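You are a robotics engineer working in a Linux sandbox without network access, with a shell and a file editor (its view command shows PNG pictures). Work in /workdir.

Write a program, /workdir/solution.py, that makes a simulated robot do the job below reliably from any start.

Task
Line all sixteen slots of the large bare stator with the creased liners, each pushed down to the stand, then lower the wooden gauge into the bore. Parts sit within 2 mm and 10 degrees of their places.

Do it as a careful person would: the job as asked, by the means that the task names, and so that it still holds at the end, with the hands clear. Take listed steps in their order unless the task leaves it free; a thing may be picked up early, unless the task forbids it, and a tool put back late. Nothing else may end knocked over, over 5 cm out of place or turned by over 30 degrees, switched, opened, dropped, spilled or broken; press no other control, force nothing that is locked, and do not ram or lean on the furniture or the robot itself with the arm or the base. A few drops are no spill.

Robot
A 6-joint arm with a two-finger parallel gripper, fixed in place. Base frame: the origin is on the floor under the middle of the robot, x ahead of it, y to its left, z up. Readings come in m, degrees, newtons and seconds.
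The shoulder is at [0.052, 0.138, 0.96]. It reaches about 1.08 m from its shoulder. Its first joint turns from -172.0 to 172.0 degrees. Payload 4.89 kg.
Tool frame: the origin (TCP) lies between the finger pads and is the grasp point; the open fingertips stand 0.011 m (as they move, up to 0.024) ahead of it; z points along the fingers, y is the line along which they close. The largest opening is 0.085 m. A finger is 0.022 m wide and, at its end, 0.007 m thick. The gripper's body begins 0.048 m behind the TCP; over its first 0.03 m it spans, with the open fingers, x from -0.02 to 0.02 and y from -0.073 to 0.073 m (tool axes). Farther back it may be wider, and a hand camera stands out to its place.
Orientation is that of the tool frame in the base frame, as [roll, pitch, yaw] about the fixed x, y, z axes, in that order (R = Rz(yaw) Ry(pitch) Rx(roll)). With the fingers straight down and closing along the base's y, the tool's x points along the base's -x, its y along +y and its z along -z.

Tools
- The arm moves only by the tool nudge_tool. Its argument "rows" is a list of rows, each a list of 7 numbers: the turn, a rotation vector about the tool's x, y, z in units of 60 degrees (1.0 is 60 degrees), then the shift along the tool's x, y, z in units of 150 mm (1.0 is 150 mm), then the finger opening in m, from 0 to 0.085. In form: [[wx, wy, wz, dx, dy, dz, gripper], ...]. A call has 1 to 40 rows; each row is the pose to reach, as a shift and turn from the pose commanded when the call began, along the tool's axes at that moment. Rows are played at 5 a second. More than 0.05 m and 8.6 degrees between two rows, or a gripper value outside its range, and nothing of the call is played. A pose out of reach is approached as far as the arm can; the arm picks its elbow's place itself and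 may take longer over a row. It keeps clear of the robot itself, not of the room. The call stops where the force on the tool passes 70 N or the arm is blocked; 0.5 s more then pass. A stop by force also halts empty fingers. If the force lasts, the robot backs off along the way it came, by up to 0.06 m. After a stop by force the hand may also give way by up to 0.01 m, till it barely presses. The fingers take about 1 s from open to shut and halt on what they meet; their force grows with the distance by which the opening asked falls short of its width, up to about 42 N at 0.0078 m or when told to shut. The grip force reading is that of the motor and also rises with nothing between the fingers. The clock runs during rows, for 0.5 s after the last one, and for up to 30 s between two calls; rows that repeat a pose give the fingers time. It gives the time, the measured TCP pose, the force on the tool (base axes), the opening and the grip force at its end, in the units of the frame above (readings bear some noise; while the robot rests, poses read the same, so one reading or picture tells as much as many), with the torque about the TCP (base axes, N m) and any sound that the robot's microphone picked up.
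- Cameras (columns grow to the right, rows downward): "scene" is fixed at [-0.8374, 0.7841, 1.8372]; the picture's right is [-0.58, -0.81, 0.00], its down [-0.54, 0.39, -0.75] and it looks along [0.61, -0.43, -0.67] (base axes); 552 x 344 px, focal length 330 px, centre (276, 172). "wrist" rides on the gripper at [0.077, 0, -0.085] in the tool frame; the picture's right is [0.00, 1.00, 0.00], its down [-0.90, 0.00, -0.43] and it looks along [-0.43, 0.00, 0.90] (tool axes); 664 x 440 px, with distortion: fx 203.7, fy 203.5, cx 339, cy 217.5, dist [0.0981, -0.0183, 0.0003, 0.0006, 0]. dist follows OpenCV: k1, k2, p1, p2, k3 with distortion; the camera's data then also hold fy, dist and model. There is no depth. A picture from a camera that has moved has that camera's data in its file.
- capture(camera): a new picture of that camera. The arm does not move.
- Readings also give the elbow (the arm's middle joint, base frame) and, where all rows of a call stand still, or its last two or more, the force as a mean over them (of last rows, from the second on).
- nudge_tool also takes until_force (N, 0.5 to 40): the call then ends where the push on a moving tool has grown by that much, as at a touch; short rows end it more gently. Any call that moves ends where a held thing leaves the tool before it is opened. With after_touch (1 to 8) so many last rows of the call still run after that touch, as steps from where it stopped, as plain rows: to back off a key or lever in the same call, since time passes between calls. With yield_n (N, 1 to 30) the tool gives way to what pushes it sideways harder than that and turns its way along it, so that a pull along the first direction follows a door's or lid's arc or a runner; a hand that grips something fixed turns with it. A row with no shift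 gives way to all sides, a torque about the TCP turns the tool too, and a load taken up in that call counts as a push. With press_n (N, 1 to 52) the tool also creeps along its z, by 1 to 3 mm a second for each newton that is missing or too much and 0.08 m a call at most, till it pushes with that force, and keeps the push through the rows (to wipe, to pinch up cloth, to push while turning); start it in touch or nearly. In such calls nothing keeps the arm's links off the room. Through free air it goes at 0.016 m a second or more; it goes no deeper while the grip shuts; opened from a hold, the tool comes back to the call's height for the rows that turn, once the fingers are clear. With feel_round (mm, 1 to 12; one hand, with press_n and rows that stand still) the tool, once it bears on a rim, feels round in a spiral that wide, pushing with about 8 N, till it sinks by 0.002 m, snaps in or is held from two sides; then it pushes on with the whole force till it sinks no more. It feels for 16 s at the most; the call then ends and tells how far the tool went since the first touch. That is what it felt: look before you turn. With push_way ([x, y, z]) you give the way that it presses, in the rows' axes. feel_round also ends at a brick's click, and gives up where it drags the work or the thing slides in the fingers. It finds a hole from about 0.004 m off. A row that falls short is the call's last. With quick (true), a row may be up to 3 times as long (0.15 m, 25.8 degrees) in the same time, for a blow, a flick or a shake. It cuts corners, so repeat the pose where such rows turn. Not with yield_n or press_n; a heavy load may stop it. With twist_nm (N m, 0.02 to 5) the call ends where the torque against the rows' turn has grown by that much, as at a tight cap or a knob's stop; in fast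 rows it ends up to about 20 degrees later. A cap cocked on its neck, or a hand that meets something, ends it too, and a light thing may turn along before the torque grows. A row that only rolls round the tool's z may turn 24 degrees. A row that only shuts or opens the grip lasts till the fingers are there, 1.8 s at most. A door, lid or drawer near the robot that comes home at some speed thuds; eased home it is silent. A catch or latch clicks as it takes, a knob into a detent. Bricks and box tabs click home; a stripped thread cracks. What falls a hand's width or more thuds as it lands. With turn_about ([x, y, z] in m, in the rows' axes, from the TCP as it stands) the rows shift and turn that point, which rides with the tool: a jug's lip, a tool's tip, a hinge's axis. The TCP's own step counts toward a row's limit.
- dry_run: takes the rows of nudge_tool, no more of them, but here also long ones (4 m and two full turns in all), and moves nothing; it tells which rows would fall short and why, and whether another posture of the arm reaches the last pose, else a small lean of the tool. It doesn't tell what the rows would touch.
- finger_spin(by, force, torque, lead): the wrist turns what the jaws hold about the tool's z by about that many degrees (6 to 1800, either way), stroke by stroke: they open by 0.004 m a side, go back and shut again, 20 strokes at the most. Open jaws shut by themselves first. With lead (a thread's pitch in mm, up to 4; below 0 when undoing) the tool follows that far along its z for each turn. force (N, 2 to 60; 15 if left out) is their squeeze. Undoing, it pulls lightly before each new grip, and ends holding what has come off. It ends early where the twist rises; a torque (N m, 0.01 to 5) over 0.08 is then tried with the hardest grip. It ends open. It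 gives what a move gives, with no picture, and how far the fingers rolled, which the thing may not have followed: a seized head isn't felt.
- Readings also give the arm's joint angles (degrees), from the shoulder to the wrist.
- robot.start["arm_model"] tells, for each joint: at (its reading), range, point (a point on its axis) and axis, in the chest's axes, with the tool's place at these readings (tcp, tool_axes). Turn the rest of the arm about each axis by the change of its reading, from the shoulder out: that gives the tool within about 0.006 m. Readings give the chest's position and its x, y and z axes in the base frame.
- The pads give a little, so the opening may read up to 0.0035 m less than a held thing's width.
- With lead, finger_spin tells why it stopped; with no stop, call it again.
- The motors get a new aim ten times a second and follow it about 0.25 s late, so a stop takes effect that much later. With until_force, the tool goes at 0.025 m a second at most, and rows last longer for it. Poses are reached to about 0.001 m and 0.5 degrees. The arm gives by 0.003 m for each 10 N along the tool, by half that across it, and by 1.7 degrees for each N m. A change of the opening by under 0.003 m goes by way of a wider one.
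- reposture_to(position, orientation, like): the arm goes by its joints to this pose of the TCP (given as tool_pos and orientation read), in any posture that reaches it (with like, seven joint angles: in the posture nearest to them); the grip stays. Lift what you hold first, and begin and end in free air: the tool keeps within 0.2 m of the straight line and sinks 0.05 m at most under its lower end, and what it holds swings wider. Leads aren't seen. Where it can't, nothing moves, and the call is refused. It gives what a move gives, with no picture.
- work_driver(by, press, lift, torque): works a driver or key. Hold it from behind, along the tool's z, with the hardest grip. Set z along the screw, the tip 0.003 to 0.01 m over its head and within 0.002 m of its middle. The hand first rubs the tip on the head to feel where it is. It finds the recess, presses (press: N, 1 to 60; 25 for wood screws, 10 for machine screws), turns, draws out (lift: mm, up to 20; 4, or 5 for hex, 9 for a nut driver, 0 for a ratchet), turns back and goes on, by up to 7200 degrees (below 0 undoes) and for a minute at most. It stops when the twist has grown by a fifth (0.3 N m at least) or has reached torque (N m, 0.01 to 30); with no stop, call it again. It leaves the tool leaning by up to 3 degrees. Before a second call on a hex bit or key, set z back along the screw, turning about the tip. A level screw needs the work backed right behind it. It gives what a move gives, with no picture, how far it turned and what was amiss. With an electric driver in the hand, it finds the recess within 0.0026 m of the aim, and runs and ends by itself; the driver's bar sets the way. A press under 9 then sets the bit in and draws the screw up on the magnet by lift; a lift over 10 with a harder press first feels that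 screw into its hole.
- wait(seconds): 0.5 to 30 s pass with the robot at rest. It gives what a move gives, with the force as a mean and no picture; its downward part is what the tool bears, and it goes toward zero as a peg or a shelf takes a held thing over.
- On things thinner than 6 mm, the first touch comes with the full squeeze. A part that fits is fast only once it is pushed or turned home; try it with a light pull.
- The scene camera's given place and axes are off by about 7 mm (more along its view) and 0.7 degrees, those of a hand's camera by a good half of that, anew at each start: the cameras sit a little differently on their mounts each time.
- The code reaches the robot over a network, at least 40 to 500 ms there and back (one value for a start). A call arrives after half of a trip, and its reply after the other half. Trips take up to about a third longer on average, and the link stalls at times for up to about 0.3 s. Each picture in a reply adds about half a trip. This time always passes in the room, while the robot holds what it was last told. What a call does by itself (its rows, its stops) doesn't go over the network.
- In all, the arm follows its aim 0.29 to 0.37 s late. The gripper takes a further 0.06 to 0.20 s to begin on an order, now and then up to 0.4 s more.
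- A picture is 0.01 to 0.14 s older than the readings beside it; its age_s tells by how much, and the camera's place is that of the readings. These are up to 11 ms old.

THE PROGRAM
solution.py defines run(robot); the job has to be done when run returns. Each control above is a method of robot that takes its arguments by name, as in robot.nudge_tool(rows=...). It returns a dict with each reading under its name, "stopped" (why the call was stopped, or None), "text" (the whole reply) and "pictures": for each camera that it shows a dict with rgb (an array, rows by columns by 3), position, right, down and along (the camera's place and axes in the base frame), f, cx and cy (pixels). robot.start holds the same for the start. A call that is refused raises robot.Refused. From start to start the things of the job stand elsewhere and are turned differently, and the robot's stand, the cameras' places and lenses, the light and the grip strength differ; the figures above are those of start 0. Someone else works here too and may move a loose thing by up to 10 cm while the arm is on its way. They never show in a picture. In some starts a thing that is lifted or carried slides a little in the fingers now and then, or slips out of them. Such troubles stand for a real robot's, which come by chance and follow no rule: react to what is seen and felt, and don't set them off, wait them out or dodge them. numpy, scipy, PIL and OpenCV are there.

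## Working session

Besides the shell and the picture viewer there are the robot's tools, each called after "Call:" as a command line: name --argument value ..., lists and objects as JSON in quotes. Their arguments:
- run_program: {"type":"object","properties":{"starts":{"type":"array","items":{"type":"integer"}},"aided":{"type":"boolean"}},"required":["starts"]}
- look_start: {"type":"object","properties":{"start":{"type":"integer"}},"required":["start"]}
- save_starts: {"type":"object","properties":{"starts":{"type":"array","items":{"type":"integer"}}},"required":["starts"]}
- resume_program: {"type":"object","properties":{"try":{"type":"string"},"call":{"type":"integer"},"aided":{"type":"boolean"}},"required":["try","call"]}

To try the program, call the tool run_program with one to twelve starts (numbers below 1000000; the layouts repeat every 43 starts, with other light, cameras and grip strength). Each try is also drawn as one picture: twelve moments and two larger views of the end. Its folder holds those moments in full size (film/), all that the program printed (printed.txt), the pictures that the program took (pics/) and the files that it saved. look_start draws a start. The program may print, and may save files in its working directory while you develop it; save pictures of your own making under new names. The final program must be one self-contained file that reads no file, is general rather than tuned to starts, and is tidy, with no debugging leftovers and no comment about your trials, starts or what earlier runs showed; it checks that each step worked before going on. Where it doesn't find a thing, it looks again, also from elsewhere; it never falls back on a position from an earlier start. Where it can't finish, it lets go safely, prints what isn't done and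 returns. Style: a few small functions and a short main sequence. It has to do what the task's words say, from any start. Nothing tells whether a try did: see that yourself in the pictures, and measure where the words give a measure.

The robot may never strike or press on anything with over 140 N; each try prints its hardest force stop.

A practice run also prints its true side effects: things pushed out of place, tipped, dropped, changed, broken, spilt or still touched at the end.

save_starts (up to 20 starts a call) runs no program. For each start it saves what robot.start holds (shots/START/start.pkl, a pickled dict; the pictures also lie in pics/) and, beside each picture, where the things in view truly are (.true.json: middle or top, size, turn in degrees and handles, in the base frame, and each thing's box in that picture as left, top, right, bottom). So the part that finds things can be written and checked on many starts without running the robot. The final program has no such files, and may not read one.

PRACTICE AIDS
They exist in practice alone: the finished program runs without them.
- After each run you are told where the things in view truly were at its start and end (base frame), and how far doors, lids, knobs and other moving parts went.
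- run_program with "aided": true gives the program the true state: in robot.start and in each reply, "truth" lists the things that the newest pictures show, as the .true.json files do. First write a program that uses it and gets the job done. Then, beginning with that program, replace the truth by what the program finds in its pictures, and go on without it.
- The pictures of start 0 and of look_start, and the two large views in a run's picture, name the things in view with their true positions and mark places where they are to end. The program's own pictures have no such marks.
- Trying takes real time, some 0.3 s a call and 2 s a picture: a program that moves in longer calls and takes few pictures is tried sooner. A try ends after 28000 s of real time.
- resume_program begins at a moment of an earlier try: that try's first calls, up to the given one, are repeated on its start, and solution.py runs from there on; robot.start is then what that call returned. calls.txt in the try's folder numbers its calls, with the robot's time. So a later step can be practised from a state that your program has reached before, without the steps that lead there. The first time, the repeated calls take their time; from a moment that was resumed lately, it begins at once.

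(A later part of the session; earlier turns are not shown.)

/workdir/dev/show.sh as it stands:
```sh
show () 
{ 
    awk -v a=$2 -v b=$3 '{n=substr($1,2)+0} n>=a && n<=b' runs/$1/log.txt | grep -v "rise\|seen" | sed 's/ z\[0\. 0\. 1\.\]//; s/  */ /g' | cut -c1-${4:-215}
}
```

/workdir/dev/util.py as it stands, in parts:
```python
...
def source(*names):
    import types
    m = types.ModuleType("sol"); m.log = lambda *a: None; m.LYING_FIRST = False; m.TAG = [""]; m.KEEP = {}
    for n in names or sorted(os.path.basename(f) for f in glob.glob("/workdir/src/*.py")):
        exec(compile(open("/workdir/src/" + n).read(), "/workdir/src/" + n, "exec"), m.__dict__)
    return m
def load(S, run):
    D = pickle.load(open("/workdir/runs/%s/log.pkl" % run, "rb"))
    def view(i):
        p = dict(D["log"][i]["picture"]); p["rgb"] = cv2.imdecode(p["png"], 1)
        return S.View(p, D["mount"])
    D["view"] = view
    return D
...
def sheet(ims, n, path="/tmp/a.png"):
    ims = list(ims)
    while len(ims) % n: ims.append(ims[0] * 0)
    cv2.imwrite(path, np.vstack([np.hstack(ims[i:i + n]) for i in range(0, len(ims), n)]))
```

```bash
cd /workdir; . dev/show.sh; show 031_start97 440 640 260; ls runs/031_start97 runs/031_start97/film
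```

```text
c441 p95 hover [-0.02 -0.04 4.1 ]
c443 p95 insert [0. 0.] [ 0.35 0.17 -22. ] 22.000 [0.400 0.200 0.100]
c447 p95 push True -0.166
c448 p95 LINED 8 13
c448 p95 job <[314.6 505.5 765.8] x[-0.85 0.52 0. ]> cost 3.099 kind 24 tool <[314.9 505.4 799.8] z[-0. 0. -1.] x[-0.28 -0.96 -0. ]>
c453 p97 closer 0.785 <[ 0.3 0. -0.8] x[ 1. -0.01 0. ]>
c453 p97 rim <[314.6 505.6 763.9] x[-0.84 0.55 0. ]>
c459 p97 pick [-0.43 -0.3 -0.23] width 19.600 19.338 27.700 <[ 0.4 0.2 34.1] z[ 0. -0. -1.] x[-0.26 0.97 -0. ]>
c462 p98 in hand 0.615 moved 0.000 [-0.38 0.29 0. ] [0.22 0.38 0.89] w 19.600 <[ 0.4 0.2 34.1] z[ 0. -0. -1.] x[-0.26 0.97 -0. ]>
c464 p98 put 0.201 <[323.7 599.9 765.1] x[-0.71 0.71 0. ]> tool <[324.1 600.3 799.2] z[-0. -0. -1.] x[-0.5 -0.87 0. ]> -5.643
c471 p100 stood 0.774 <[0. 0.1 0.1] x[1. 0.02 0. ]>
c471 p100 job <[323.6 599.8 765.2] x[-0.72 0.69 0. ]> cost 3.160 kind 24 tool <[323.8 599.7 799.2] z[-0. 0. -1.] x[-0.48 -0.88 -0. ]>
c476 p102 closer 0.777 <[-0.2 0. 0.3] x[1. 0.02 0. ]>
c476 p102 rim <[323.6 599.9 763.4] x[-0.72 0.69 0. ]>
c481 p102 pick [-0.22 0.69 0.07] width 19.800 19.338 28.000 <[ 0.2 0.2 33.8] z[ 0. -0. -1.] x[-0.26 0.97 -0. ]>
c485 p103 in hand 0.602 moved 0.000 [-0.09 0.23 0. ] [0.47 0.59 0.35] w 19.800 <[ 0.2 0.2 33.8] z[ 0. -0. -1.] x[-0.26 0.97 -0. ]>
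c487 p103 put 0.098 <[323.7 599.9 765.1] x[-0.71 0.71 0. ]> tool <[323.9 600. 798.9] z[ 0. -0. -1.] x[-0.5 -0.86 0. ]> -5.282
c494 p105 stood 0.766 <[ 0.6 -0.1 -0.2] x[1. 0.04 0. ]>
c494 p105 job <[323.3 600.4 764.9] x[-0.74 0.68 0. ]> cost 3.017 kind 24 tool <[323.5 600.3 798.9] z[-0. 0. -1.] x[-0.46 -0.89 -0. ]>
c499 p107 closer 0.771 <[ 0.1 0.2 -0.2] x[ 1. -0.05 0. ]>
c499 p107 rim <[323.3 600.4 763.4] x[-0.71 0.71 0. ]>
c507 p107 pick [-1.31 0.75 -0.43] width 19.500 19.338 28.200 <[ 0.7 0.2 34.6] z[ 0. -0. -1.] x[-0.26 0.97 -0. ]>
c511 p108 in hand 0.608 moved 0.000 [0.02 0.17 0. ] [0.6 0.9 1.47] w 19.500 <[ 0.7 0.2 34.6] z[ 0. -0. -1.] x[-0.26 0.97 -0. ]>
c513 p108 put 0.100 <[323.7 599.9 765.1] x[-0.71 0.71 0. ]> tool <[324.3 600.5 799.7] z[-0. -0. -1.] x[-0.5 -0.87 0. ]> -5.602
c520 p110 stood 0.767 <[-0.2 0.9 0.3] x[ 1. -0.03 0. ]>
c520 p110 job <[323.2 599.1 765.4] x[-0.69 0.73 0. ]> cost 3.046 kind 24 tool <[323.4 599. 799.4] z[-0. 0. -1.] x[-0.53 -0.85 -0. ]>
c525 p112 closer 0.775 <[ 0. -0.1 -0.4] x[1. 0.05 0. ]>
c525 p112 rim <[323.2 599.2 763.1] x[-0.71 0.7 0. ]>
c531 p112 pick [ 0.8 -0.05 -0.13] width 19.600 19.338 28.100 <[-0.8 0.2 34.1] z[ 0. -0. -1.] x[-0.26 0.97 -0. ]>
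c535 p113 in hand 0.615 moved 0.000 [-0.21 -0.05 0. ] [0.06 0.44 0.84] w 19.600 <[-0.8 0.2 34.1] z[ 0. -0. -1.] x[-0.26 0.97 -0. ]>
c537 p113 put -0.200 <[323.7 599.9 765.1] x[-0.71 0.71 0. ]> tool <[323.5 599.1 799.2] z[ 0. -0. -1.] x[-0.5 -0.86 0. ]> -5.353
c544 p115 stood 0.764 <[-0. 0.1 1. ] x[1. 0.06 0. ]>
c544 p115 job <[323.6 599.8 766.1] x[-0.75 0.67 0. ]> cost 3.032 kind 24 tool <[323.9 599.7 800.1] z[-0. 0. -1.] x[-0.45 -0.89 -0. ]>
c549 p117 closer 0.768 <[-0.3 -0. -0.1] x[1. 0.03 0. ]>
c549 p117 rim <[323.9 600.1 763.4] x[-0.7 0.71 0. ]>
c555 p117 pick [-1.15 0.73 -0.23] width 19.300 19.338 27.700 <[ 1.1 0.2 34.2] z[ 0. -0. -1.] x[-0.26 0.97 -0. ]>
c559 p118 in hand 0.590 moved 8.130 [-0.19 0.11 0. ] [-0.08 0.49 8.13] w 19.300 <[ 1.1 0.1 34.2] z[ 0. -0. -1.] x[-0.12 0.99 -0. ]>
c561 p118 put -0.000 <[323.7 599.9 765.1] x[-0.71 0.71 0. ]> tool <[324.5 600.7 799.3] z[-0. -0. -1.] x[-0.62 -0.79 0. ]> 2.657
c568 p120 stood 0.765 <[0.1 0.4 0.9] x[ 1. -0.07 0. ]>
c568 p120 job <[323.3 599.7 766. ] x[-0.65 0.76 0. ]> cost 3.054 kind 24 tool <[323.3 599.7 800. ] z[-0. 0. -1.] x[-0.76 -0.65 0. ]>
c573 p122 closer 0.766 <[ 0. -0.4 -0.3] x[ 1. -0.04 0. ]>
c573 p122 rim <[323.4 600.3 763.9] x[-0.61 0.79 0. ]>
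c579 p122 pick [ 0.09 -0. 0.57] width 19.800 19.500 28.100 <[-0.1 0. 33.4] z[ 0. -0. -1.] x[ 0. 1. -0.]>
c582 p123 in hand 0.602 moved 0.000 [0.33 0.25 0. ] [-0.35 0.11 3.5 ] w 19.800 <[-0.1 0. 33.4] z[ 0. -0. -1.] x[ 0. 1. -0.]>
c584 p123 put 0.100 <[323.7 599.9 765.1] x[-0.87 0.5 0. ]> tool <[323.6 599.8 798.5] z[ 0. -0. -1.] x[-0.5 -0.87 0. ]> -5.460
c591 p125 stood 0.764 <[ 0.1 0.1 -0.2] x[ 1. -0.01 0. ]>
c591 p125 job <[323.6 599.9 764.8] x[-0.86 0.51 0. ]> cost 3.080 kind 24 tool <[323.8 599.8 798.8] z[-0. 0. -1.] x[-0.27 -0.96 -0. ]>
c596 p127 closer 0.788 <[ 0. 0.2 -0.1] x[ 1. -0. 0.]>
c596 p127 rim <[323.6 599.8 763.1] x[-0.86 0.51 0. ]>
c603 p127 pick [ 0.54 -1.01 -0.63] width 19.500 19.338 28.300 <[-0.7 0.2 34.5] z[ 0. -0. -1.] x[-0.26 0.97 -0. ]>
c606 p128 in hand 0.602 moved 0.000 [-0.03 0.21 0. ] [0.28 0.62 1.78] w 19.500 <[-0.7 0.2 34.5] z[ 0. -0. -1.] x[-0.26 0.97 -0. ]>
c608 p128 put 0.102 <[323.7 599.9 765.1] x[-0.71 0.71 0. ]> tool <[323.6 599.3 799.6] z[-0. -0. -1.] x[-0.5 -0.87 0. ]> -5.393
c615 p130 stood 0.769 <[ 0.6 -0.4 0. ] x[1. 0.01 0. ]>
c615 p130 job <[323.6 600.7 765.1] x[-0.72 0.7 0. ]> cost 3.022 kind 24 tool <[323.6 600.7 799.1] z[-0. 0. -1.] x[-0.7 -0.72 0. ]>
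c620 p132 closer 0.788 <[-0.1 -0.2 -0. ] x[ 1. -0.02 0. ]>
c620 p132 rim <[323.7 600.7 763.3] x[-0.68 0.73 0. ]>
c628 p132 pick [ 0.94 -1.15 0.07] width 19.700 19.500 27.800 <[-1.1 0. 33.9] z[ 0. 0. -1.] x[-0. 1. -0.]>
c631 p133 in hand 0.633 moved 0.000 [0.15 0.21 0. ] [ 0.48 0.47 -0.63] w 19.700 <[-1.1 0. 33.9] z[ 0. 0. -1.] x[-0. 1. -0.]>
c633 p133 put -0.000 <[323.7 599.9 765.1] x[-0.87 0.5 0. ]> tool <[323.2 599.1 799. ] z[-0. -0. -1.] x[-0.5 -0.87 0. ]> -5.672
c640 p135 stood 0.774 <[1.7 0.3 0.1] x[1. 0.01 0. ]>
c640 p135 job <[322.1 600.5 765.1] x[-0.87 0.49 0. ]> cost 3.054 kind 24 tool <[322.3 600.3 799.1] z[-0. 0. -1.] x[-0.7 -0.72 0. ]>
runs/031_start97:
calls.txt
film
film.png
log.pkl
log.txt
pics
printed.txt
solution.py

runs/031_start97/film:
00_0s.png
01_48s.png
02_156s.png
03_251s.png
04_486s.png
05_739s.png
06_1013s.png
07_1246s.png
08_1706s.png
09_2097s.png
10_2718s.png
11_2930s.png
```

```bash
cd /workdir; . dev/show.sh; show 031_start104 40 420 240
```

```text
c114 p56 SURVEY 16 0
c114 p56 job <[331.2 868.6 767.1] x[ 0.63 -0.78 0. ]> cost 1.155 kind None tool <[326.6 866.8 800.6] z[ 0.19 0.09 -0.98] x[-0.89 -0.4 -0.21]>
c120 p58 closer 0.635 <[-0.2 -0.1 -0.6] x[ 1. -0.04 0. ]>
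c120 p58 rim <[331.4 868.8 764.7] x[ 0.64 -0.77 0. ]>
c128 p58 pick [ 0.34 -0.21 -0.16] width 19.800 19.338 21.500 <[ 1.9 -0.2 33.9] z[-0.21 0. -0.98] x[-0.25 -0.97 0.05]>
c131 p59 in hand 0.598 moved 0.000 [-0.67 0.47 0. ] [-0.47 0.45 2.47] w 19.800 <[ 1.9 -0.2 33.9] z[-0.21 0. -0.98] x[-0.25 -0.97 0.05]>
c133 p59 hover [0.43 0.2 4.6 ]
c135 p59 insert [0. 0.] [ -0.16 -0.31 -20.59] 20.798 [-1.700 -0.100 -0.700]
c139 p59 push True -0.040
c140 p59 LINED 2 1
c140 p59 job <[249.7 877.4 767.2] x[0.86 0.51 0. ]> cost 0.116 kind None tool <[249.5 877.4 801.2] z[-0. -0. -1.] x[ 0.27 -0.96 0. ]>
c145 p61 closer 0.626 <[ 0.5 -0.1 -0.3] x[ 1. -0.07 0. ]>
c145 p61 rim <[250.1 877.6 765.4] x[0.87 0.5 0. ]>
c153 p61 pick [-0.26 0.34 0.74] width 19.400 19.338 21.900 <[ 0.4 -0.2 33.1] z[-0. -0. -1.] x[-0.25 -0.97 0. ]>
c157 p62 in hand 0.572 moved 0.000 [ 0.07 -0.41 0. ] [ 0.49 0.85 -0.37] w 19.400 <[ 0.4 -0.2 33.1] z[-0. -0. -1.] x[-0.25 -0.97 0. ]>
c159 p62 hover [-0.06 -0.31 4.3 ]
c161 p62 insert [0. 0.] [ -0.31 0.07 -22.2 ] 22.000 [0.500 0.400 0.900]
c165 p62 push True -0.140
c166 p62 LINED 3 2
c166 p62 job <[457.7 794.2 766.4] x[-0.34 -0.94 0. ]> cost 0.146 kind None tool <[457.7 794.4 800.4] z[ 0. 0. -1.] x[-1. 0.09 -0. ]>
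c171 p64 closer 0.693 <[ 0.3 -0.8 1.2] x[1. 0. 0.]>
c171 p64 rim <[457.5 794. 765. ] x[-0.37 -0.93 0. ]>
c179 p64 pick [-0.29 0.49 -1.06] width 19.600 19.338 21.800 <[ 0.4 -0.2 34.9] z[-0. 0. -1.] x[ 0.26 -0.96 -0. ]>
c183 p65 in hand 0.617 moved 0.000 [0.15 0.32 0. ] [ 0.05 0.36 -0.72] w 19.600 <[ 0.4 -0.2 34.9] z[-0. 0. -1.] x[ 0.26 -0.96 -0. ]>
c187 p65 hover [0.35 0.53 3.6 ]
c189 p65 insert [0. 0.] [ 0.03 0.17 -22.7 ] 22.000 [-0.300 0.100 0.200]
c193 p65 push True -0.040
c194 p65 LINED 0 3
c194 p65 job <[647.7 591.2 766.4] x[-0.57 -0.82 0. ]> cost 0.236 kind None tool <[647.9 591.4 800.4] z[-0. -0. -1.] x[ 0.65 -0.76 0. ]>
c200 p67 closer 0.517 <[-0.6 -0.8 -0.6] x[ 1. -0.08 0. ]>
c200 p67 LOST a liner is no longer where it was
c293 p112 SURVEY 12 1
c293 p112 job <[230.3 819. 780.9] x[1. 0.01 0. ]> cost 0.155 kind None tool <[230.1 819. 814.9] z[-0. 0. -1.] x[-0.25 -0.97 0. ]>
c299 p114 closer 0.699 <[ 0.3 0.1 -0.3] x[ 1. -0.01 0. ]>
c299 p114 rim <[230.4 819.1 779.2] x[1. 0.01 0. ]>
c305 p114 pick [ 1.3 -0.04 -0.58] width 19.600 19.338 21.500 <[-1.2 -0.2 34.5] z[-0. -0. -1.] x[-0.26 -0.97 0. ]>
c309 p115 in hand 0.557 moved 4.338 [ 1.44 -0.35 0. ] [-0.01 4.34 2.42] w 19.600 <[ 0.2 -0.2 34.5] z[-0.08 -0. -1. ] x[-0.26 -0.97 0.02]>
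c310 p115 insert [0. 0.] [ 0.08 -1.63 8.51] 22.000 [0.100 0.200 0.100]
c312 p116 in hand 0.543 moved 8.185 [-6.29 0.3 0. ] [-1.18 -2.05 3.87] w 19.600 <[-7.3 -0.2 43. ] z[-0.08 -0. -1. ] x[-0.26 -0.97 0.02]>
c313 p116 hover [0.17 0.16 4.93]
c314 p116 insert [0. 0.] [-0.08 -0.97 0.19] 22.000 [1.000 -0.400 4.000]
c316 p117 in hand 0.563 moved 0.000 [1.59 0.29 0. ] [-1.47 -1.93 3.2 ] w 19.600 <[-7.3 -0.2 43.3] z[-0.08 -0. -1. ] x[-0.26 -0.97 0.02]>
c318 p117 hover [-0.22 0.18 2.91]
c319 p117 insert [1.4 0. ] [-0.15 -1.21 -0.07] 22.000 [0.300 -0.400 1.400]
c321 p118 in hand 0.566 moved 0.000 [1.66 0.26 0. ] [-1.37 -2.12 2.77] w 19.600 <[-7.3 -0.2 43.3] z[-0.08 -0. -1. ] x[-0.26 -0.97 0.02]>
c324 p118 hover [0.05 0.54 4.48]
c325 p118 insert [-1.4 0. ] [ 0.95 0.91 -0.2 ] 22.000 [0.400 0.700 4.100]
c327 p119 in hand 0.553 moved 0.000 [2.05 0.38 0. ] [-1.21 -1.86 1.52] w 19.600 <[-7.3 -0.2 42.9] z[-0.08 -0. -1. ] x[-0.26 -0.97 0.02]>
c328 p119 hover [-0.02 -0.45 3.91]
c329 p119 insert [0. 1.4] [-1.82 0.27 0.05] 22.000 [1.000 0.200 0.200]
c331 p120 in hand 0.564 moved 0.000 [1.28 0.24 0. ] [-1.3 -1.72 3.91] w 19.600 <[-7.3 -0.2 43.1] z[-0.08 -0. -1. ] x[-0.26 -0.97 0.02]>
c333 p120 hover [ 0.45 -0.23 3.69]
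c334 p120 insert [ 0. -1.4] [ 0.97 -0.59 0.03] 22.000 [0.800 -0.300 0.900]
c336 p121 in hand 0.553 moved 0.000 [2.03 0.18 0. ] [-1.28 -2.24 3.79] w 19.600 <[-7.3 -0.2 43. ] z[-0.08 -0. -1. ] x[-0.26 -0.97 0.02]>
c338 p122 in hand 0.615 moved 0.000 [ 1.3 -1.13 0. ] [ 1.16 -1.35 0.68] w 19.600 <[-7.3 -0.2 43. ] z[-0.08 -0. -1. ] x[-0.26 -0.97 0.02]>
c340 p122 put -7.995 <[284.5 568.3 764.9] x[1. 0. 0.]> tool <[281.5 558.2 807.3] z[ 0.02 0.07 -1. ] x[-0.26 -0.96 -0.08]> -20.200
c347 p124 stood 0.696 <[-1.2 -4.9 1.6] x[ 1. -0.03 0. ]>
c347 p124 job <[110. 822.1 767.5] x[-0.5 -0.86 0. ]> cost 0.186 kind None tool <[110. 822.1 801.5] z[-0. -0. -1.] x[ 0.86 -0.5 0. ]>
c352 p126 closer 0.687 <[0.2 0.6 0.2] x[ 1. -0.06 0. ]>
c352 p126 rim <[110.2 822.1 765.6] x[-0.54 -0.84 0. ]>
c359 p126 pick [ 0.12 -0.78 -0.26] width 20.300 19.500 21.600 <[-0.2 0. 34.3] z[ 0. 0. -1.] x[-0. 1. 0.]>
c362 p126 reply: stopped in row 9: the held thing left the tool; the commanded pose is now the measured one | []
c362 p126 LOST something slipped out of the fingers
```

```bash
cd /workdir; grep -n "rise\|SURVEY\|calibrate\|stator" runs/031_start104/log.txt | head -90 | cut -c1-260; cat runs/031_start104/printed.txt | head -30
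```

```text
1:c23 p11 calibrate 1.500 0.126 [ 1.77 -1.01  0.07 -0.52  0.85  4.82] [369.76 716.58 800.72] [0.674 0.716 0.716 0.680 0.696 0.680 0.665 0.664 0.695 0.697]
2:c23 p11 calibrate 0.600 0.103 [ 1.73 -1.04  0.23 -0.62  0.95  5.13] [369.77 716.59 800.91] [0.676 0.717 0.717 0.683 0.698 0.681 0.666 0.664 0.697 0.698]
3:c23 p11 calibrate 0.300 0.080 [ 1.73 -1.05  0.25 -0.65  0.99  5.03] [369.77 716.58 800.94] [0.676 0.716 0.717 0.683 0.697 0.681 0.665 0.664 0.696 0.698]
4:c23 p11 stator <[369.8 716.6 800.9] z[0. 0. 1.] x[0.71 0.71 0.  ]>
10:c114 p56 SURVEY 16 0
41:c293 p112   rise 0.575 0.377
42:c293 p112   rise 0.547 0.493
43:c293 p112   rise 0.545 0.364
48:c293 p112 SURVEY 12 1
80:c455 p171   rise 0.544 1.719
81:c455 p171   rise 0.538 1.792
85:c455 p171 SURVEY 13 1
326:c1062 p329   rise 0.566 1.351
327:c1062 p329   rise 0.541 1.717
328:c1062 p329   rise 0.536 1.739
329:c1062 p329   rise 0.598 1.290
334:c1062 p329 SURVEY 12 2
557:c1629 p467   rise 0.572 1.319
558:c1629 p467   rise 0.416 0.159
559:c1629 p467   rise 0.230 -6.127
560:c1629 p467   rise 0.470 -6.252
561:c1629 p467   rise 0.582 0.478
569:c1629 p467 SURVEY 12 2
737:c2112 p585   rise 0.574 1.406
738:c2112 p585   rise 0.567 1.502
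739:c2112 p585   rise 0.552 1.476
740:c2112 p585   rise 0.533 1.577
741:c2112 p585   rise 0.569 1.320
742:c2112 p585   rise 0.575 1.717
743:c2112 p585   rise 0.579 1.918
744:c2112 p585   rise 0.596 1.317
745:c2112 p585   rise 0.590 1.625
746:c2112 p585   rise 0.589 1.360
759:c2112 p585 SURVEY 6 9
791:c2273 p644   rise 0.592 1.028
792:c2273 p644   rise 0.572 1.548
793:c2273 p644   rise 0.549 1.464
794:c2273 p644   rise 0.556 1.734
795:c2273 p644   rise 0.578 0.315
796:c2273 p644   rise 0.599 1.467
797:c2273 p644   rise 0.586 1.709
798:c2273 p644   rise 0.587 1.428
799:c2273 p644   rise 0.582 1.540
800:c2273 p644   rise 0.592 1.415
808:c2273 p644 SURVEY 6 9
989:c2747 p775   rise 0.586 1.479
990:c2747 p775   rise 0.564 1.425
991:c2747 p775   rise 0.551 1.655
992:c2747 p775   rise 0.565 1.689
993:c2747 p775   rise 0.588 1.465
994:c2747 p775   rise 0.567 1.745
995:c2747 p775   rise 0.552 1.955
996:c2747 p775   rise 0.574 1.505
997:c2747 p775   rise 0.586 1.713
1005:c2747 p775 SURVEY 6 10
1066:c3031 p851   rise 0.571 0.420
1067:c3031 p851   rise 0.569 1.469
1068:c3031 p851   rise 0.547 0.646
1069:c3031 p851   rise 0.543 0.225
1070:c3031 p851   rise 0.524 0.439
1071:c3031 p851   rise 0.543 0.977
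1072:c3031 p851   rise 0.591 1.525
1073:c3031 p851   rise 0.581 0.317
1074:c3031 p851   rise 0.571 1.369
1075:c3031 p851   rise 0.564 1.239
1076:c3031 p851   rise 0.589 0.580
1077:c3031 p851   rise 0.596 0.398
1083:c3031 p851 SURVEY 4 9
1133:c3225 p917   rise 0.588 1.523
1134:c3225 p917   rise 0.577 1.437
1135:c3225 p917   rise 0.525 1.913
1136:c3225 p917   rise 0.531 1.680
1137:c3225 p917   rise 0.525 1.443
1138:c3225 p917   rise 0.547 1.402
1139:c3225 p917   rise 0.581 1.453
1140:c3225 p917   rise 0.596 1.436
1141:c3225 p917   rise 0.570 1.365
1142:c3225 p917   rise 0.589 1.640
1143:c3225 p917   rise 0.579 0.425
1144:c3225 p917   rise 0.580 0.355
1151:c3225 p917 SURVEY 3 9
1234:c3500 p1001   rise 0.576 1.225
1235:c3500 p1001   rise 0.540 0.251
1236:c3500 p1001   rise 0.559 1.490
1237:c3500 p1001   rise 0.533 1.556
1238:c3500 p1001   rise 0.546 1.622
1239:c3500 p1001   rise 0.572 1.805
1240:c3500 p1001   rise 0.589 1.488
1241:c3500 p1001   rise 0.591 1.282
1242:c3500 p1001   rise 0.597 1.207
Looking again: a liner is no longer where it was.
Looking again: something slipped out of the fingers.
Looking again: something slipped out of the fingers.
Looking again: something slipped out of the fingers.
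Looking again: something slipped out of the fingers.
Looking again: something slipped out of the fingers.
Looking again: a liner slipped out of the fingers.
Looking again: something slipped out of the fingers.
Looking again: something slipped out of the fingers.
Looking again: something slipped out of the fingers.
Looking again: a liner is no longer where it was.
Looking again: a liner did not stay as it was put.
Looking again: something slipped out of the fingers.
Not done: the slots are not all lined and the gauge is not in the bore (a liner slipped out of the fingers).
```

```bash
cd /workdir; cat dev/sim4.py | head -60; cat dev/util.py; ls dev; ls runs | tail -40; df -h /workdir | tail -1; nproc; free -m
```

```text
from util import *
S=source(); globals().update({k:v for k,v in S.__dict__.items() if not k.startswith('__') and k not in('load','truth','sheet','source')})
def fmt(v): return "<%s z%s x%s>" % ((v[:3, 3] * 1000).round(0), v[:3, 2].round(2), v[:3, 0].round(2))
ims=[]
def cached(r,k):
    D=load(S,r); idx=[i for i,l in enumerate(D['log']) if l['tag']=='survey'][45*k:45*k+45]; V=[D['view'](i) for i in idx]; st=D['stator']
    f='/tmp/c_%s_%d.pkl'%(r,k)
    if not os.path.exists(f) or os.environ.get('NEW'):
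        rises=slot_rises(V,st); P,pale=surface_points(V,st[2,3]-0.061)
        pickle.dump((rises,P,pale,find_liners(V,P,pale,st,list(raised(st@SEATED,rises)[~np.isnan(rises)]))),open(f,'wb'))
    rises,P,pale,L=pickle.load(open(f,'rb'))
    S.slot_rises=lambda *a:rises; S.surface_points=lambda *a:(P,pale); S.find_liners=lambda *a:L
    return Bench(V,st)
def draw(b,L,tool,way):
    st=b.stator; c=L[:3,3]; n=400; sc=0.0006
    g=(np.indices((n,n)).transpose(1,2,0)-n/2)*-sc; P=c[:2]+g@st[:2,:2].T
    im=cv2.applyColorMap(np.uint8(np.clip((b.heights(L)[b.relief.cells(P)]-b.level)*3000,0,255)),cv2.COLORMAP_BONE)
    px=lambda p:tuple(int(v) for v in (n/2-(np.asarray(p)[:2]-c[:2])@st[:2,:2]/sc)[::-1])
    cv2.line(im,px(c-0.02*L[:3,2]),px(c+0.02*L[:3,2]),(0,160,0),28)
    if tool is not None:
        q=apply(tool,np.array([[x,y,TIP] for x,y in((.011,.007),(.011,-.007),(-.011,-.007),(-.011,.007))]))
        cv2.polylines(im,[np.array([px(p) for p in q])],True,(0,0,255),2); cv2.arrowedLine(im,px(q.mean(0)),px(q.mean(0)+way),(0,0,255),2)
        for e in S.KEEP['ends']:
            if np.isfinite(e).all(): cv2.line(im,px([e[0].real,e[0].imag]),px([e[2].real,e[2].imag]),(0,255,255),2)
    ims.append(im)
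if __name__=='__main__':
  for a in sys.argv[1:]:
    r,k=a.split(':'); b=cached(r,int(k)); st=b.stator
    for L in list(b.liners):
        if is_upright(L): continue
        p=plan(b,L); print(r,fmt(inv(st)@L),p and round(p[0].cost,1),flush=True)
        if p and p[0].cost<9: continue
        t=time.time(); g,tool,way=plan_push(b,L); print('   gain %.1f'%(g*1000),tool is not None and (fmt(inv(st)@tool@shift(z=TIP)),st[:3,:2].T@way*1000),'%.1fs'%(time.time()-t))
        draw(b,L,tool,way)
  sheet(ims,4)
import sys, os, pickle, time, glob
os.environ["OMP_NUM_THREADS"] = "1"
import numpy as np, cv2
np.set_printoptions(precision=2, suppress=True, linewidth=220)
def source(*names):
    import types
    m = types.ModuleType("sol"); m.log = lambda *a: None; m.LYING_FIRST = False; m.TAG = [""]; m.KEEP = {}
    for n in names or sorted(os.path.basename(f) for f in glob.glob("/workdir/src/*.py")):
        exec(compile(open("/workdir/src/" + n).read(), "/workdir/src/" + n, "exec"), m.__dict__)
    return m
def load(S, run):
    D = pickle.load(open("/workdir/runs/%s/log.pkl" % run, "rb"))
    def view(i):
        p = dict(D["log"][i]["picture"]); p["rgb"] = cv2.imdecode(p["png"], 1)
        return S.View(p, D["mount"])
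    D["view"] = view
    return D
def truth(D, idx=None):
    seen = {}
    for i, l in enumerate(D["log"]):
        if idx is not None and i not in idx: continue
        for t in l["truth"] or []:
            if not any(k["name"] == t["name"] and np.linalg.norm(np.subtract(k["centre"], t["centre"])) < 0.004 for k in seen.values()): seen[len(seen)] = t
    return list(seen.values())
def sheet(ims, n, path="/tmp/a.png"):
    ims = list(ims)
    while len(ims) % n: ims.append(ims[0] * 0)
    cv2.imwrite(path, np.vstack([np.hstack(ims[i:i + n]) for i in range(0, len(ims), n)]))
base.py
bore.py
build.sh
calib0.py
close1.py
close2.py
det1.py
det2.py
det3.py
det4.py
exp1.py
exp2.py
exp3.py
exp4.py
exp5.py
exp6.py
exp7.py
exp8.py
exp_head.py
g1.py
g2.py
g3.py
g4.py
hand1.py
hand2.py
hand3.py
hand4.py
hand5.py
k2.py
k21.py
k46.py
k69.py
kin.py
lfit.py
logger.py
map1.py
mem.py
mk.py
old_act.py
probe.py
ring.py
sec1.py
sec2.py
short.sh
show.py
show.sh
sim1.py
sim2.py
sim3.py
sim4.py
slot1.py
st1.py
st2.py
stat.py
sw.py
topview.py
tri.py
util.py
013_start28
013_start35
013_start41
013_start5
014_start27
015_start21
015_start26
016_start21
017_start21
018_start2
018_start21
018_start26
018_start27
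019_start21
020_start46
020_start51
020_start65
020_start77
021_start46
022_start46
023_start2
024_start2
025_start45
025_start47
026_start50
026_start61
026_start69
026_start88
027_start69
028_start69
029_start69
030_start69
031_start104
031_start106
031_start108
031_start120
031_start121
031_start94
031_start97
031_start98
/dev/vda        252G   12G   70G  14% /
2
               total        used        free      shared  buff/cache   available
Mem:            3984         331        3692          13         169        3653
Swap:              0           0           0
```

```bash
cd /workdir; grep "LINED\|SURVEY\|stator\|LOST" runs/031_start97/log.txt | cut -c1-200 | tr '\n' ';' ; echo; grep "seen" runs/031_start97/log.txt | cut -c1-200; echo; grep "LINED\|SURVEY\|stator\|LOST" runs/031_start121/log.txt | cut -c1-200 | tr '\n' ';' ; echo; grep "seen" runs/031_start121/log.txt | cut -c1-200;  . dev/show.sh; show 031_start97 1560 1850 240 | grep "job\|LINED"
```

```text
c23 p11 stator <[440.4 716.5 801.1] z[0. 0. 1.] x[0.71 0.71 0.  ]>;c114 p56 SURVEY 16 0;c143 p59 LINED 5 1;c169 p62 LINED 15 2;c193 p65 LINED 0 3;c220 p68 LINED 4 4;c243 p71 LINED 6 5;c268 p74 LINED 14 6;c296 p77 LINED 12 7;c319 p80 LINED 11 8;c346 p83 LINED 7 9;c370 p86 LINED 10 10;c397 p89 LINED 13 11;c424 p92 LINED 9 12;c448 p95 LINED 8 13;c1567 p330 LOST 3 slots are still empty;c1660 p375 SURVEY 3 13;c1683 p378 LINED 2 14;c1740 p386 LINED 3 15;c1810 p399 LINED 1 16;c1819 p403 SURVEY 0 16;
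c114 p56   seen <[388.3 738.  777.3] z[0. 0. 1.] x[-0.92  0.4   0.  ]> 0.486
c114 p56   seen <[440.5 772.7 777.5] z[0. 0. 1.] x[-0.03  1.    0.  ]> 0.563
c114 p56   seen <[550.9 387.6 763.7] z[0. 0. 1.] x[-0.91  0.42  0.  ]> 0.435
c114 p56   seen <[551.2 386.8 765.3] z[0. 0. 1.] x[-0.89  0.45  0.  ]> 0.437
c114 p56   seen <[389.4 888.9 746.4] z[ 0.36  0.93 -0.  ] x[-0.92  0.36  0.18]> 0.811
c1660 p375   seen <[418.6 768.6 777.8] z[0. 0. 1.] x[-0.34  0.94  0.  ]> 0.512
c1660 p375   seen <[479.5 676.8 783.5] z[0. 0. 1.] x[ 0.69 -0.73  0.  ]> 0.541
c1660 p375   seen <[549.9 386.1 763.7] z[0. 0. 1.] x[-0.49  0.87  0.  ]> 0.447
c1660 p375   seen <[397.3 744.5 779.3] z[0. 0. 1.] x[ 0.55 -0.83  0.  ]> 0.459
c1660 p375   seen <[468.1 672.3 776.8] z[0. 0. 1.] x[-0.75  0.66  0.  ]> 0.450
c1660 p375   seen <[549.8 386.4 763.9] z[0. 0. 1.] x[-0.46  0.89  0.  ]> 0.441
c1660 p375   seen <[389.4 888.8 746.3] z[ 0.36  0.93 -0.01] x[-0.93  0.36  0.1 ]> 0.806
c1660 p375   seen <[361.1 820.8 748.7] z[ 0.73  0.69 -0.02] x[ 0.62 -0.65  0.44]> 0.810

c23 p11 stator <[476.  681.1 801.2] z[0. 0. 1.] x[0.71 0.71 0.  ]>;c114 p56 SURVEY 16 0;c139 p59 LINED 3 1;c164 p62 LINED 15 2;c190 p65 LINED 14 3;c217 p68 LINED 5 4;c241 p71 LINED 13 5;c263 p74 LINED 12 6;c286 p77 LINED 4 7;c311 p80 LINED 6 8;c335 p83 LINED 11 9;c357 p86 LINED 9 10;c380 p89 LINED 7 11;c405 p92 LINED 8 12;c427 p95 LINED 10 13;c1531 p330 LOST 3 slots are still empty;c1624 p375 SURVEY 3 13;c3044 p675 LOST 3 slots are still empty;c3137 p720 SURVEY 3 13;c3162 p723 LINED 2 14;c4552 p1017 LOST 2 slots are still empty;c4645 p1062 SURVEY 2 14;c4667 p1065 LINED 1 15;c4718 p1073 LINED 0 16;c4727 p1077 SURVEY 0 16;
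c114 p56   seen <[419.9 680.9 777.1] z[0. 0. 1.] x[-1.    0.04  0.  ]> 0.494
c114 p56   seen <[454.3 628.8 777.3] z[0. 0. 1.] x[-0.36 -0.93  0.  ]> 0.492
c114 p56   seen <[497.9 732.9 777.5] z[0. 0. 1.] x[0.35 0.94 0.  ]> 0.543
c114 p56   seen <[586.4 352.1 763.1] z[0. 0. 1.] x[-0.9   0.44  0.  ]> 0.466
c114 p56   seen <[586.4 352.  763. ] z[0. 0. 1.] x[-0.9   0.44  0.  ]> 0.466
c114 p56   seen <[537.4 570.7 748.4] z[0.75 0.66 0.01] x[-0.64  0.73 -0.25]> 0.814
c1624 p375   seen <[497.7 733.  777.7] z[0. 0. 1.] x[0.36 0.93 0.  ]> 0.556
c1624 p375   seen <[728.6 305.6 764. ] z[0. 0. 1.] x[1.   0.02 0.  ]> 0.444
c1624 p375   seen <[754.7 326.4 764. ] z[0. 0. 1.] x[-0.36 -0.93  0.  ]> 0.431
c1624 p375   seen <[431.3 708.5 778.4] z[0. 0. 1.] x[ 0.61 -0.79  0.  ]> 0.450
c1624 p375   seen <[476.4 737.4 777.7] z[0. 0. 1.] x[-0.02  1.    0.  ]> 0.561
c1624 p375   seen <[478.3 626.5 777.9] z[0. 0. 1.] x[ 0.18 -0.98  0.  ]> 0.439
c1624 p375   seen <[526.7 692.3 775.6] z[0. 0. 1.] x[-0.99  0.15  0.  ]> 0.432
c1624 p375   seen <[728.3 305.8 764.3] z[0. 0. 1.] x[1.   0.02 0.  ]> 0.442
c3137 p720   seen <[515.7 720.6 777.6] z[0. 0. 1.] x[0.62 0.78 0.  ]> 0.585
c3137 p720   seen <[537.5 570.7 748.2] z[0.75 0.67 0.01] x[-0.64  0.72 -0.29]> 0.815
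c4645 p1062   seen <[586.  351.8 762.7] z[0. 0. 1.] x[-0.94  0.33  0.  ]> 0.474
c4645 p1062   seen <[424.6 690.9 784. ] z[0. 0. 1.] x[ 0.84 -0.55  0.  ]> 0.463
c4645 p1062   seen <[431.8 709.  777.7] z[0. 0. 1.] x[ 0.77 -0.63  0.  ]> 0.472
c4645 p1062   seen <[448.8 639.4 784.2] z[0. 0. 1.] x[0.7  0.71 0.  ]> 0.451
c4645 p1062   seen <[446.  723.8 777.1] z[0. 0. 1.] x[ 0.2  -0.98  0.  ]> 0.444
c4645 p1062   seen <[464.5 731.2 781.8] z[0. 0. 1.] x[ 0.18 -0.98  0.  ]> 0.431
c4645 p1062   seen <[527.  689.4 780.1] z[0. 0. 1.] x[-0.9  -0.43  0.  ]> 0.443
c4645 p1062   seen <[586.2 351.3 761.9] z[0. 0. 1.] x[-0.96  0.28  0.  ]> 0.477
c4645 p1062   seen <[216.2 791.8 746.7] z[-0.89  0.46  0.02] x[0.46 0.89 0.08]> 0.788
c1660 p375 job <[323.5 599.5 766. ] x[-0.89 0.45 0. ]> cost 0.062 kind None tool <[323.5 599.5 800. ] z[-0. 0. -1.] x[-0.45 -0.89 0. ]>
c1683 p378 LINED 2 14
c1683 p378 job <[389.4 888.8 746.3] z[-0.36 -0.93 0.01] x[-0.93 0.36 0.1 ]> cost 5.109 kind 24 tool <[380.6 870.7 769.7] z[ 0.2 0.31 -0.93] x[-0.31 -0.88 -0.36]>
c1711 p383 job <[313.3 590.8 764.3] x[-1. -0.09 0. ]> cost 0.063 kind None tool <[313.6 590.7 798.3] z[-0. 0. -1.] x[-0.17 -0.99 0. ]>
c1740 p386 LINED 3 15
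c1740 p386 job <[361.1 820.8 748.7] z[-0.73 -0.69 0.02] x[ 0.62 -0.65 0.44]> cost 8.915 kind 48 tool <[359.6 823.2 773.5] z[ 0.06 -0.09 -0.99] x[-0.73 -0.69 0.02]>
c1765 p391 job <[322. 602.1 747.6] z[-0.7 -0.71 -0.03] x[-0.71 0.7 0.09]> cost 4.520 kind 24 tool <[306.7 588.9 768.3] z[ 0.33 0.23 -0.91] x[-0.62 -0.67 -0.4 ]>
c1789 p396 job <[313. 588.4 764.7] x[-0.98 -0.17 0. ]> cost 0.101 kind None tool <[313.2 588.4 798.7] z[-0. 0. -1.] x[-0.09 -1. 0. ]>
c1810 p399 LINED 1 16
```

```bash
cd /workdir/dev; cat > /tmp/v.py <<'E'
from util import *
S=source()
ims=[]
for r,i in (('031_start104',67+22),('031_start97',330+22),('031_start121',330+22),('031_start94',288+22)):
    D=load(S,r); v=D['view'](i); ims.append(v.rgb[:,:,::-1])
sheet(ims,2)
E
PYTHONPATH=. python3 /tmp/v.py; cd ..; for r in runs/0[12][0-9]_* runs/031*; do echo -n "$r "; grep "calibrate 0.300" $r/log.txt 2>/dev/null| sed 's/.*\] \[\([0-9. ]*\)\]$/\1/' | cut -c1-30 | tr '\n' ' '; grep closer $r/log.txt 2>/dev/null | grep -v gauge | awk '{print $4}' | sort -n | awk '{a[NR]=$1} END{print " closer min",a[1],"med",a[int(NR/2)+1], NR}'; done
```

```text
runs/010_start32  closer min  med  0
runs/011_start32  closer min  med  0
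runs/012_start0 0.745 0.765 0.762 0.735 0.734   closer min  med  0
runs/012_start26 0.662 0.701 0.689 0.654 0.648   closer min  med  0
runs/013_start0 0.746 0.768 0.762 0.735 0.735   closer min  med  0
runs/013_start1 0.710 0.739 0.738 0.699 0.696   closer min  med  0
runs/013_start11 0.721 0.755 0.751 0.708 0.674   closer min  med  0
runs/013_start12 0.715 0.761 0.754 0.711 0.720   closer min  med  0
runs/013_start18 0.702 0.735 0.726 0.709 0.681   closer min  med  0
runs/013_start2 0.671 0.711 0.701 0.654 0.621   closer min  med  0
runs/013_start21 0.624 0.667 0.662 0.622 0.632   closer min  med  0
runs/013_start26 0.660 0.701 0.691 0.647 0.649   closer min  med  0
runs/013_start28 0.746 0.785 0.780 0.744 0.761   closer min  med  0
runs/013_start35 0.724 0.762 0.748 0.712 0.714   closer min  med  0
runs/013_start41 0.727 0.764 0.749 0.714 0.702   closer min  med  0
runs/013_start5 0.706 0.721 0.713 0.682 0.654   closer min  med  0
runs/014_start27 0.690 0.725 0.699 0.665 0.654   closer min 0.717 med 0.749 19
runs/015_start21 0.624 0.667 0.661 0.623 0.630   closer min 0.563 med 0.687 31
runs/015_start26 0.662 0.702 0.690 0.647 0.649   closer min 0.653 med 0.721 30
runs/016_start21  closer min  med  0
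runs/017_start21  closer min  med  0
runs/018_start2 0.674 0.711 0.702 0.657 0.623   closer min 0.603 med 0.702 15
runs/018_start21 0.626 0.666 0.660 0.624 0.628   closer min 0.618 med 0.670 19
runs/018_start26 0.662 0.702 0.690 0.655 0.650   closer min 0.630 med 0.728 22
runs/018_start27 0.691 0.726 0.702 0.660 0.648   closer min 0.725 med 0.773 16
runs/019_start21  closer min  med  0
runs/020_start46 0.647 0.683 0.673 0.634 0.602   closer min 0.638 med 0.711 19
runs/020_start51 0.673 0.708 0.700 0.662 0.657   closer min 0.131 med 0.772 25
runs/020_start65 0.696 0.728 0.718 0.680 0.699   closer min 0.690 med 0.767 18
runs/020_start77 0.696 0.724 0.717 0.682 0.684   closer min 0.689 med 0.783 21
runs/021_start46  closer min  med  0
runs/022_start46  closer min  med  0
runs/023_start2  closer min  med  0
runs/024_start2  closer min  med  0
runs/025_start45 0.679 0.702 0.704 0.671 0.657   closer min 0.611 med 0.743 26
runs/025_start47 0.754 0.785 0.788 0.762 0.767   closer min 0.678 med 0.811 22
runs/026_start50 0.637 0.683 0.678 0.635 0.611   closer min 0.621 med 0.708 19
runs/026_start61 0.685 0.730 0.718 0.687 0.679   closer min 0.719 med 0.757 12
runs/026_start69 0.715 0.753 0.747 0.706 0.713   closer min 0.692 med 0.803 20
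runs/026_start88 0.631 0.677 0.674 0.629 0.629   closer min 0.559 med 0.678 25
runs/027_start69  closer min  med  0
runs/028_start69  closer min 0.631 med 0.790 21
runs/029_start69  closer min  med  0
runs/031_start104 0.676 0.716 0.717 0.683 0.697   closer min 0.495 med 0.692 184
runs/031_start106 0.649 0.684 0.672 0.628 0.646   closer min 0.628 med 0.735 20
runs/031_start108 0.695 0.719 0.693 0.677 0.622   closer min 0.720 med 0.798 18
runs/031_start120 0.721 0.752 0.736 0.694 0.703   closer min 0.718 med 0.784 18
runs/031_start121 0.742 0.772 0.754 0.730 0.737   closer min 0.730 med 0.763 183
runs/031_start94 0.638 0.670 0.678 0.640 0.643   closer min 0.585 med 0.715 25
runs/031_start97 0.717 0.748 0.738 0.708 0.705   closer min 0.755 med 0.780 66
runs/031_start98 0.668 0.705 0.679 0.638 0.630   closer min 0.700 med 0.770 18Traceback (most recent call last):
  File "/tmp/v.py", line 1, in <module>
    from util import *
  File "/workdir/dev/util.py", line 3, in <module>
    import numpy as np, cv2
ModuleNotFoundError: No module named 'cv2'
```

View /tmp/a.png

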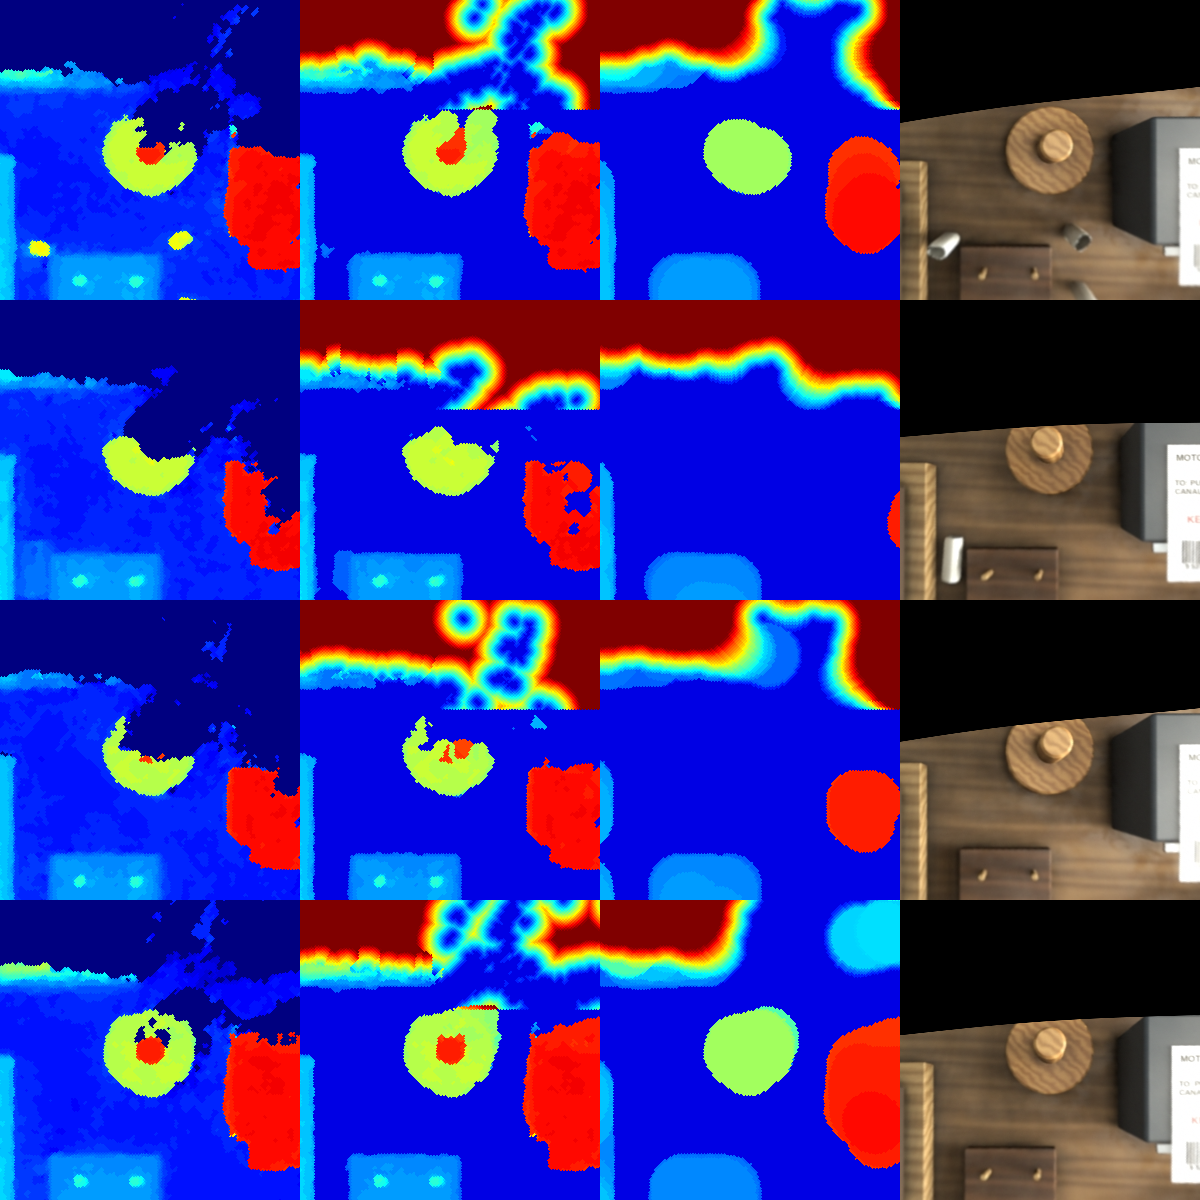

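```bash
cd /workdir/dev; cp /tmp/v.py v.py; python3 v.py
```

```text
(no output)
```

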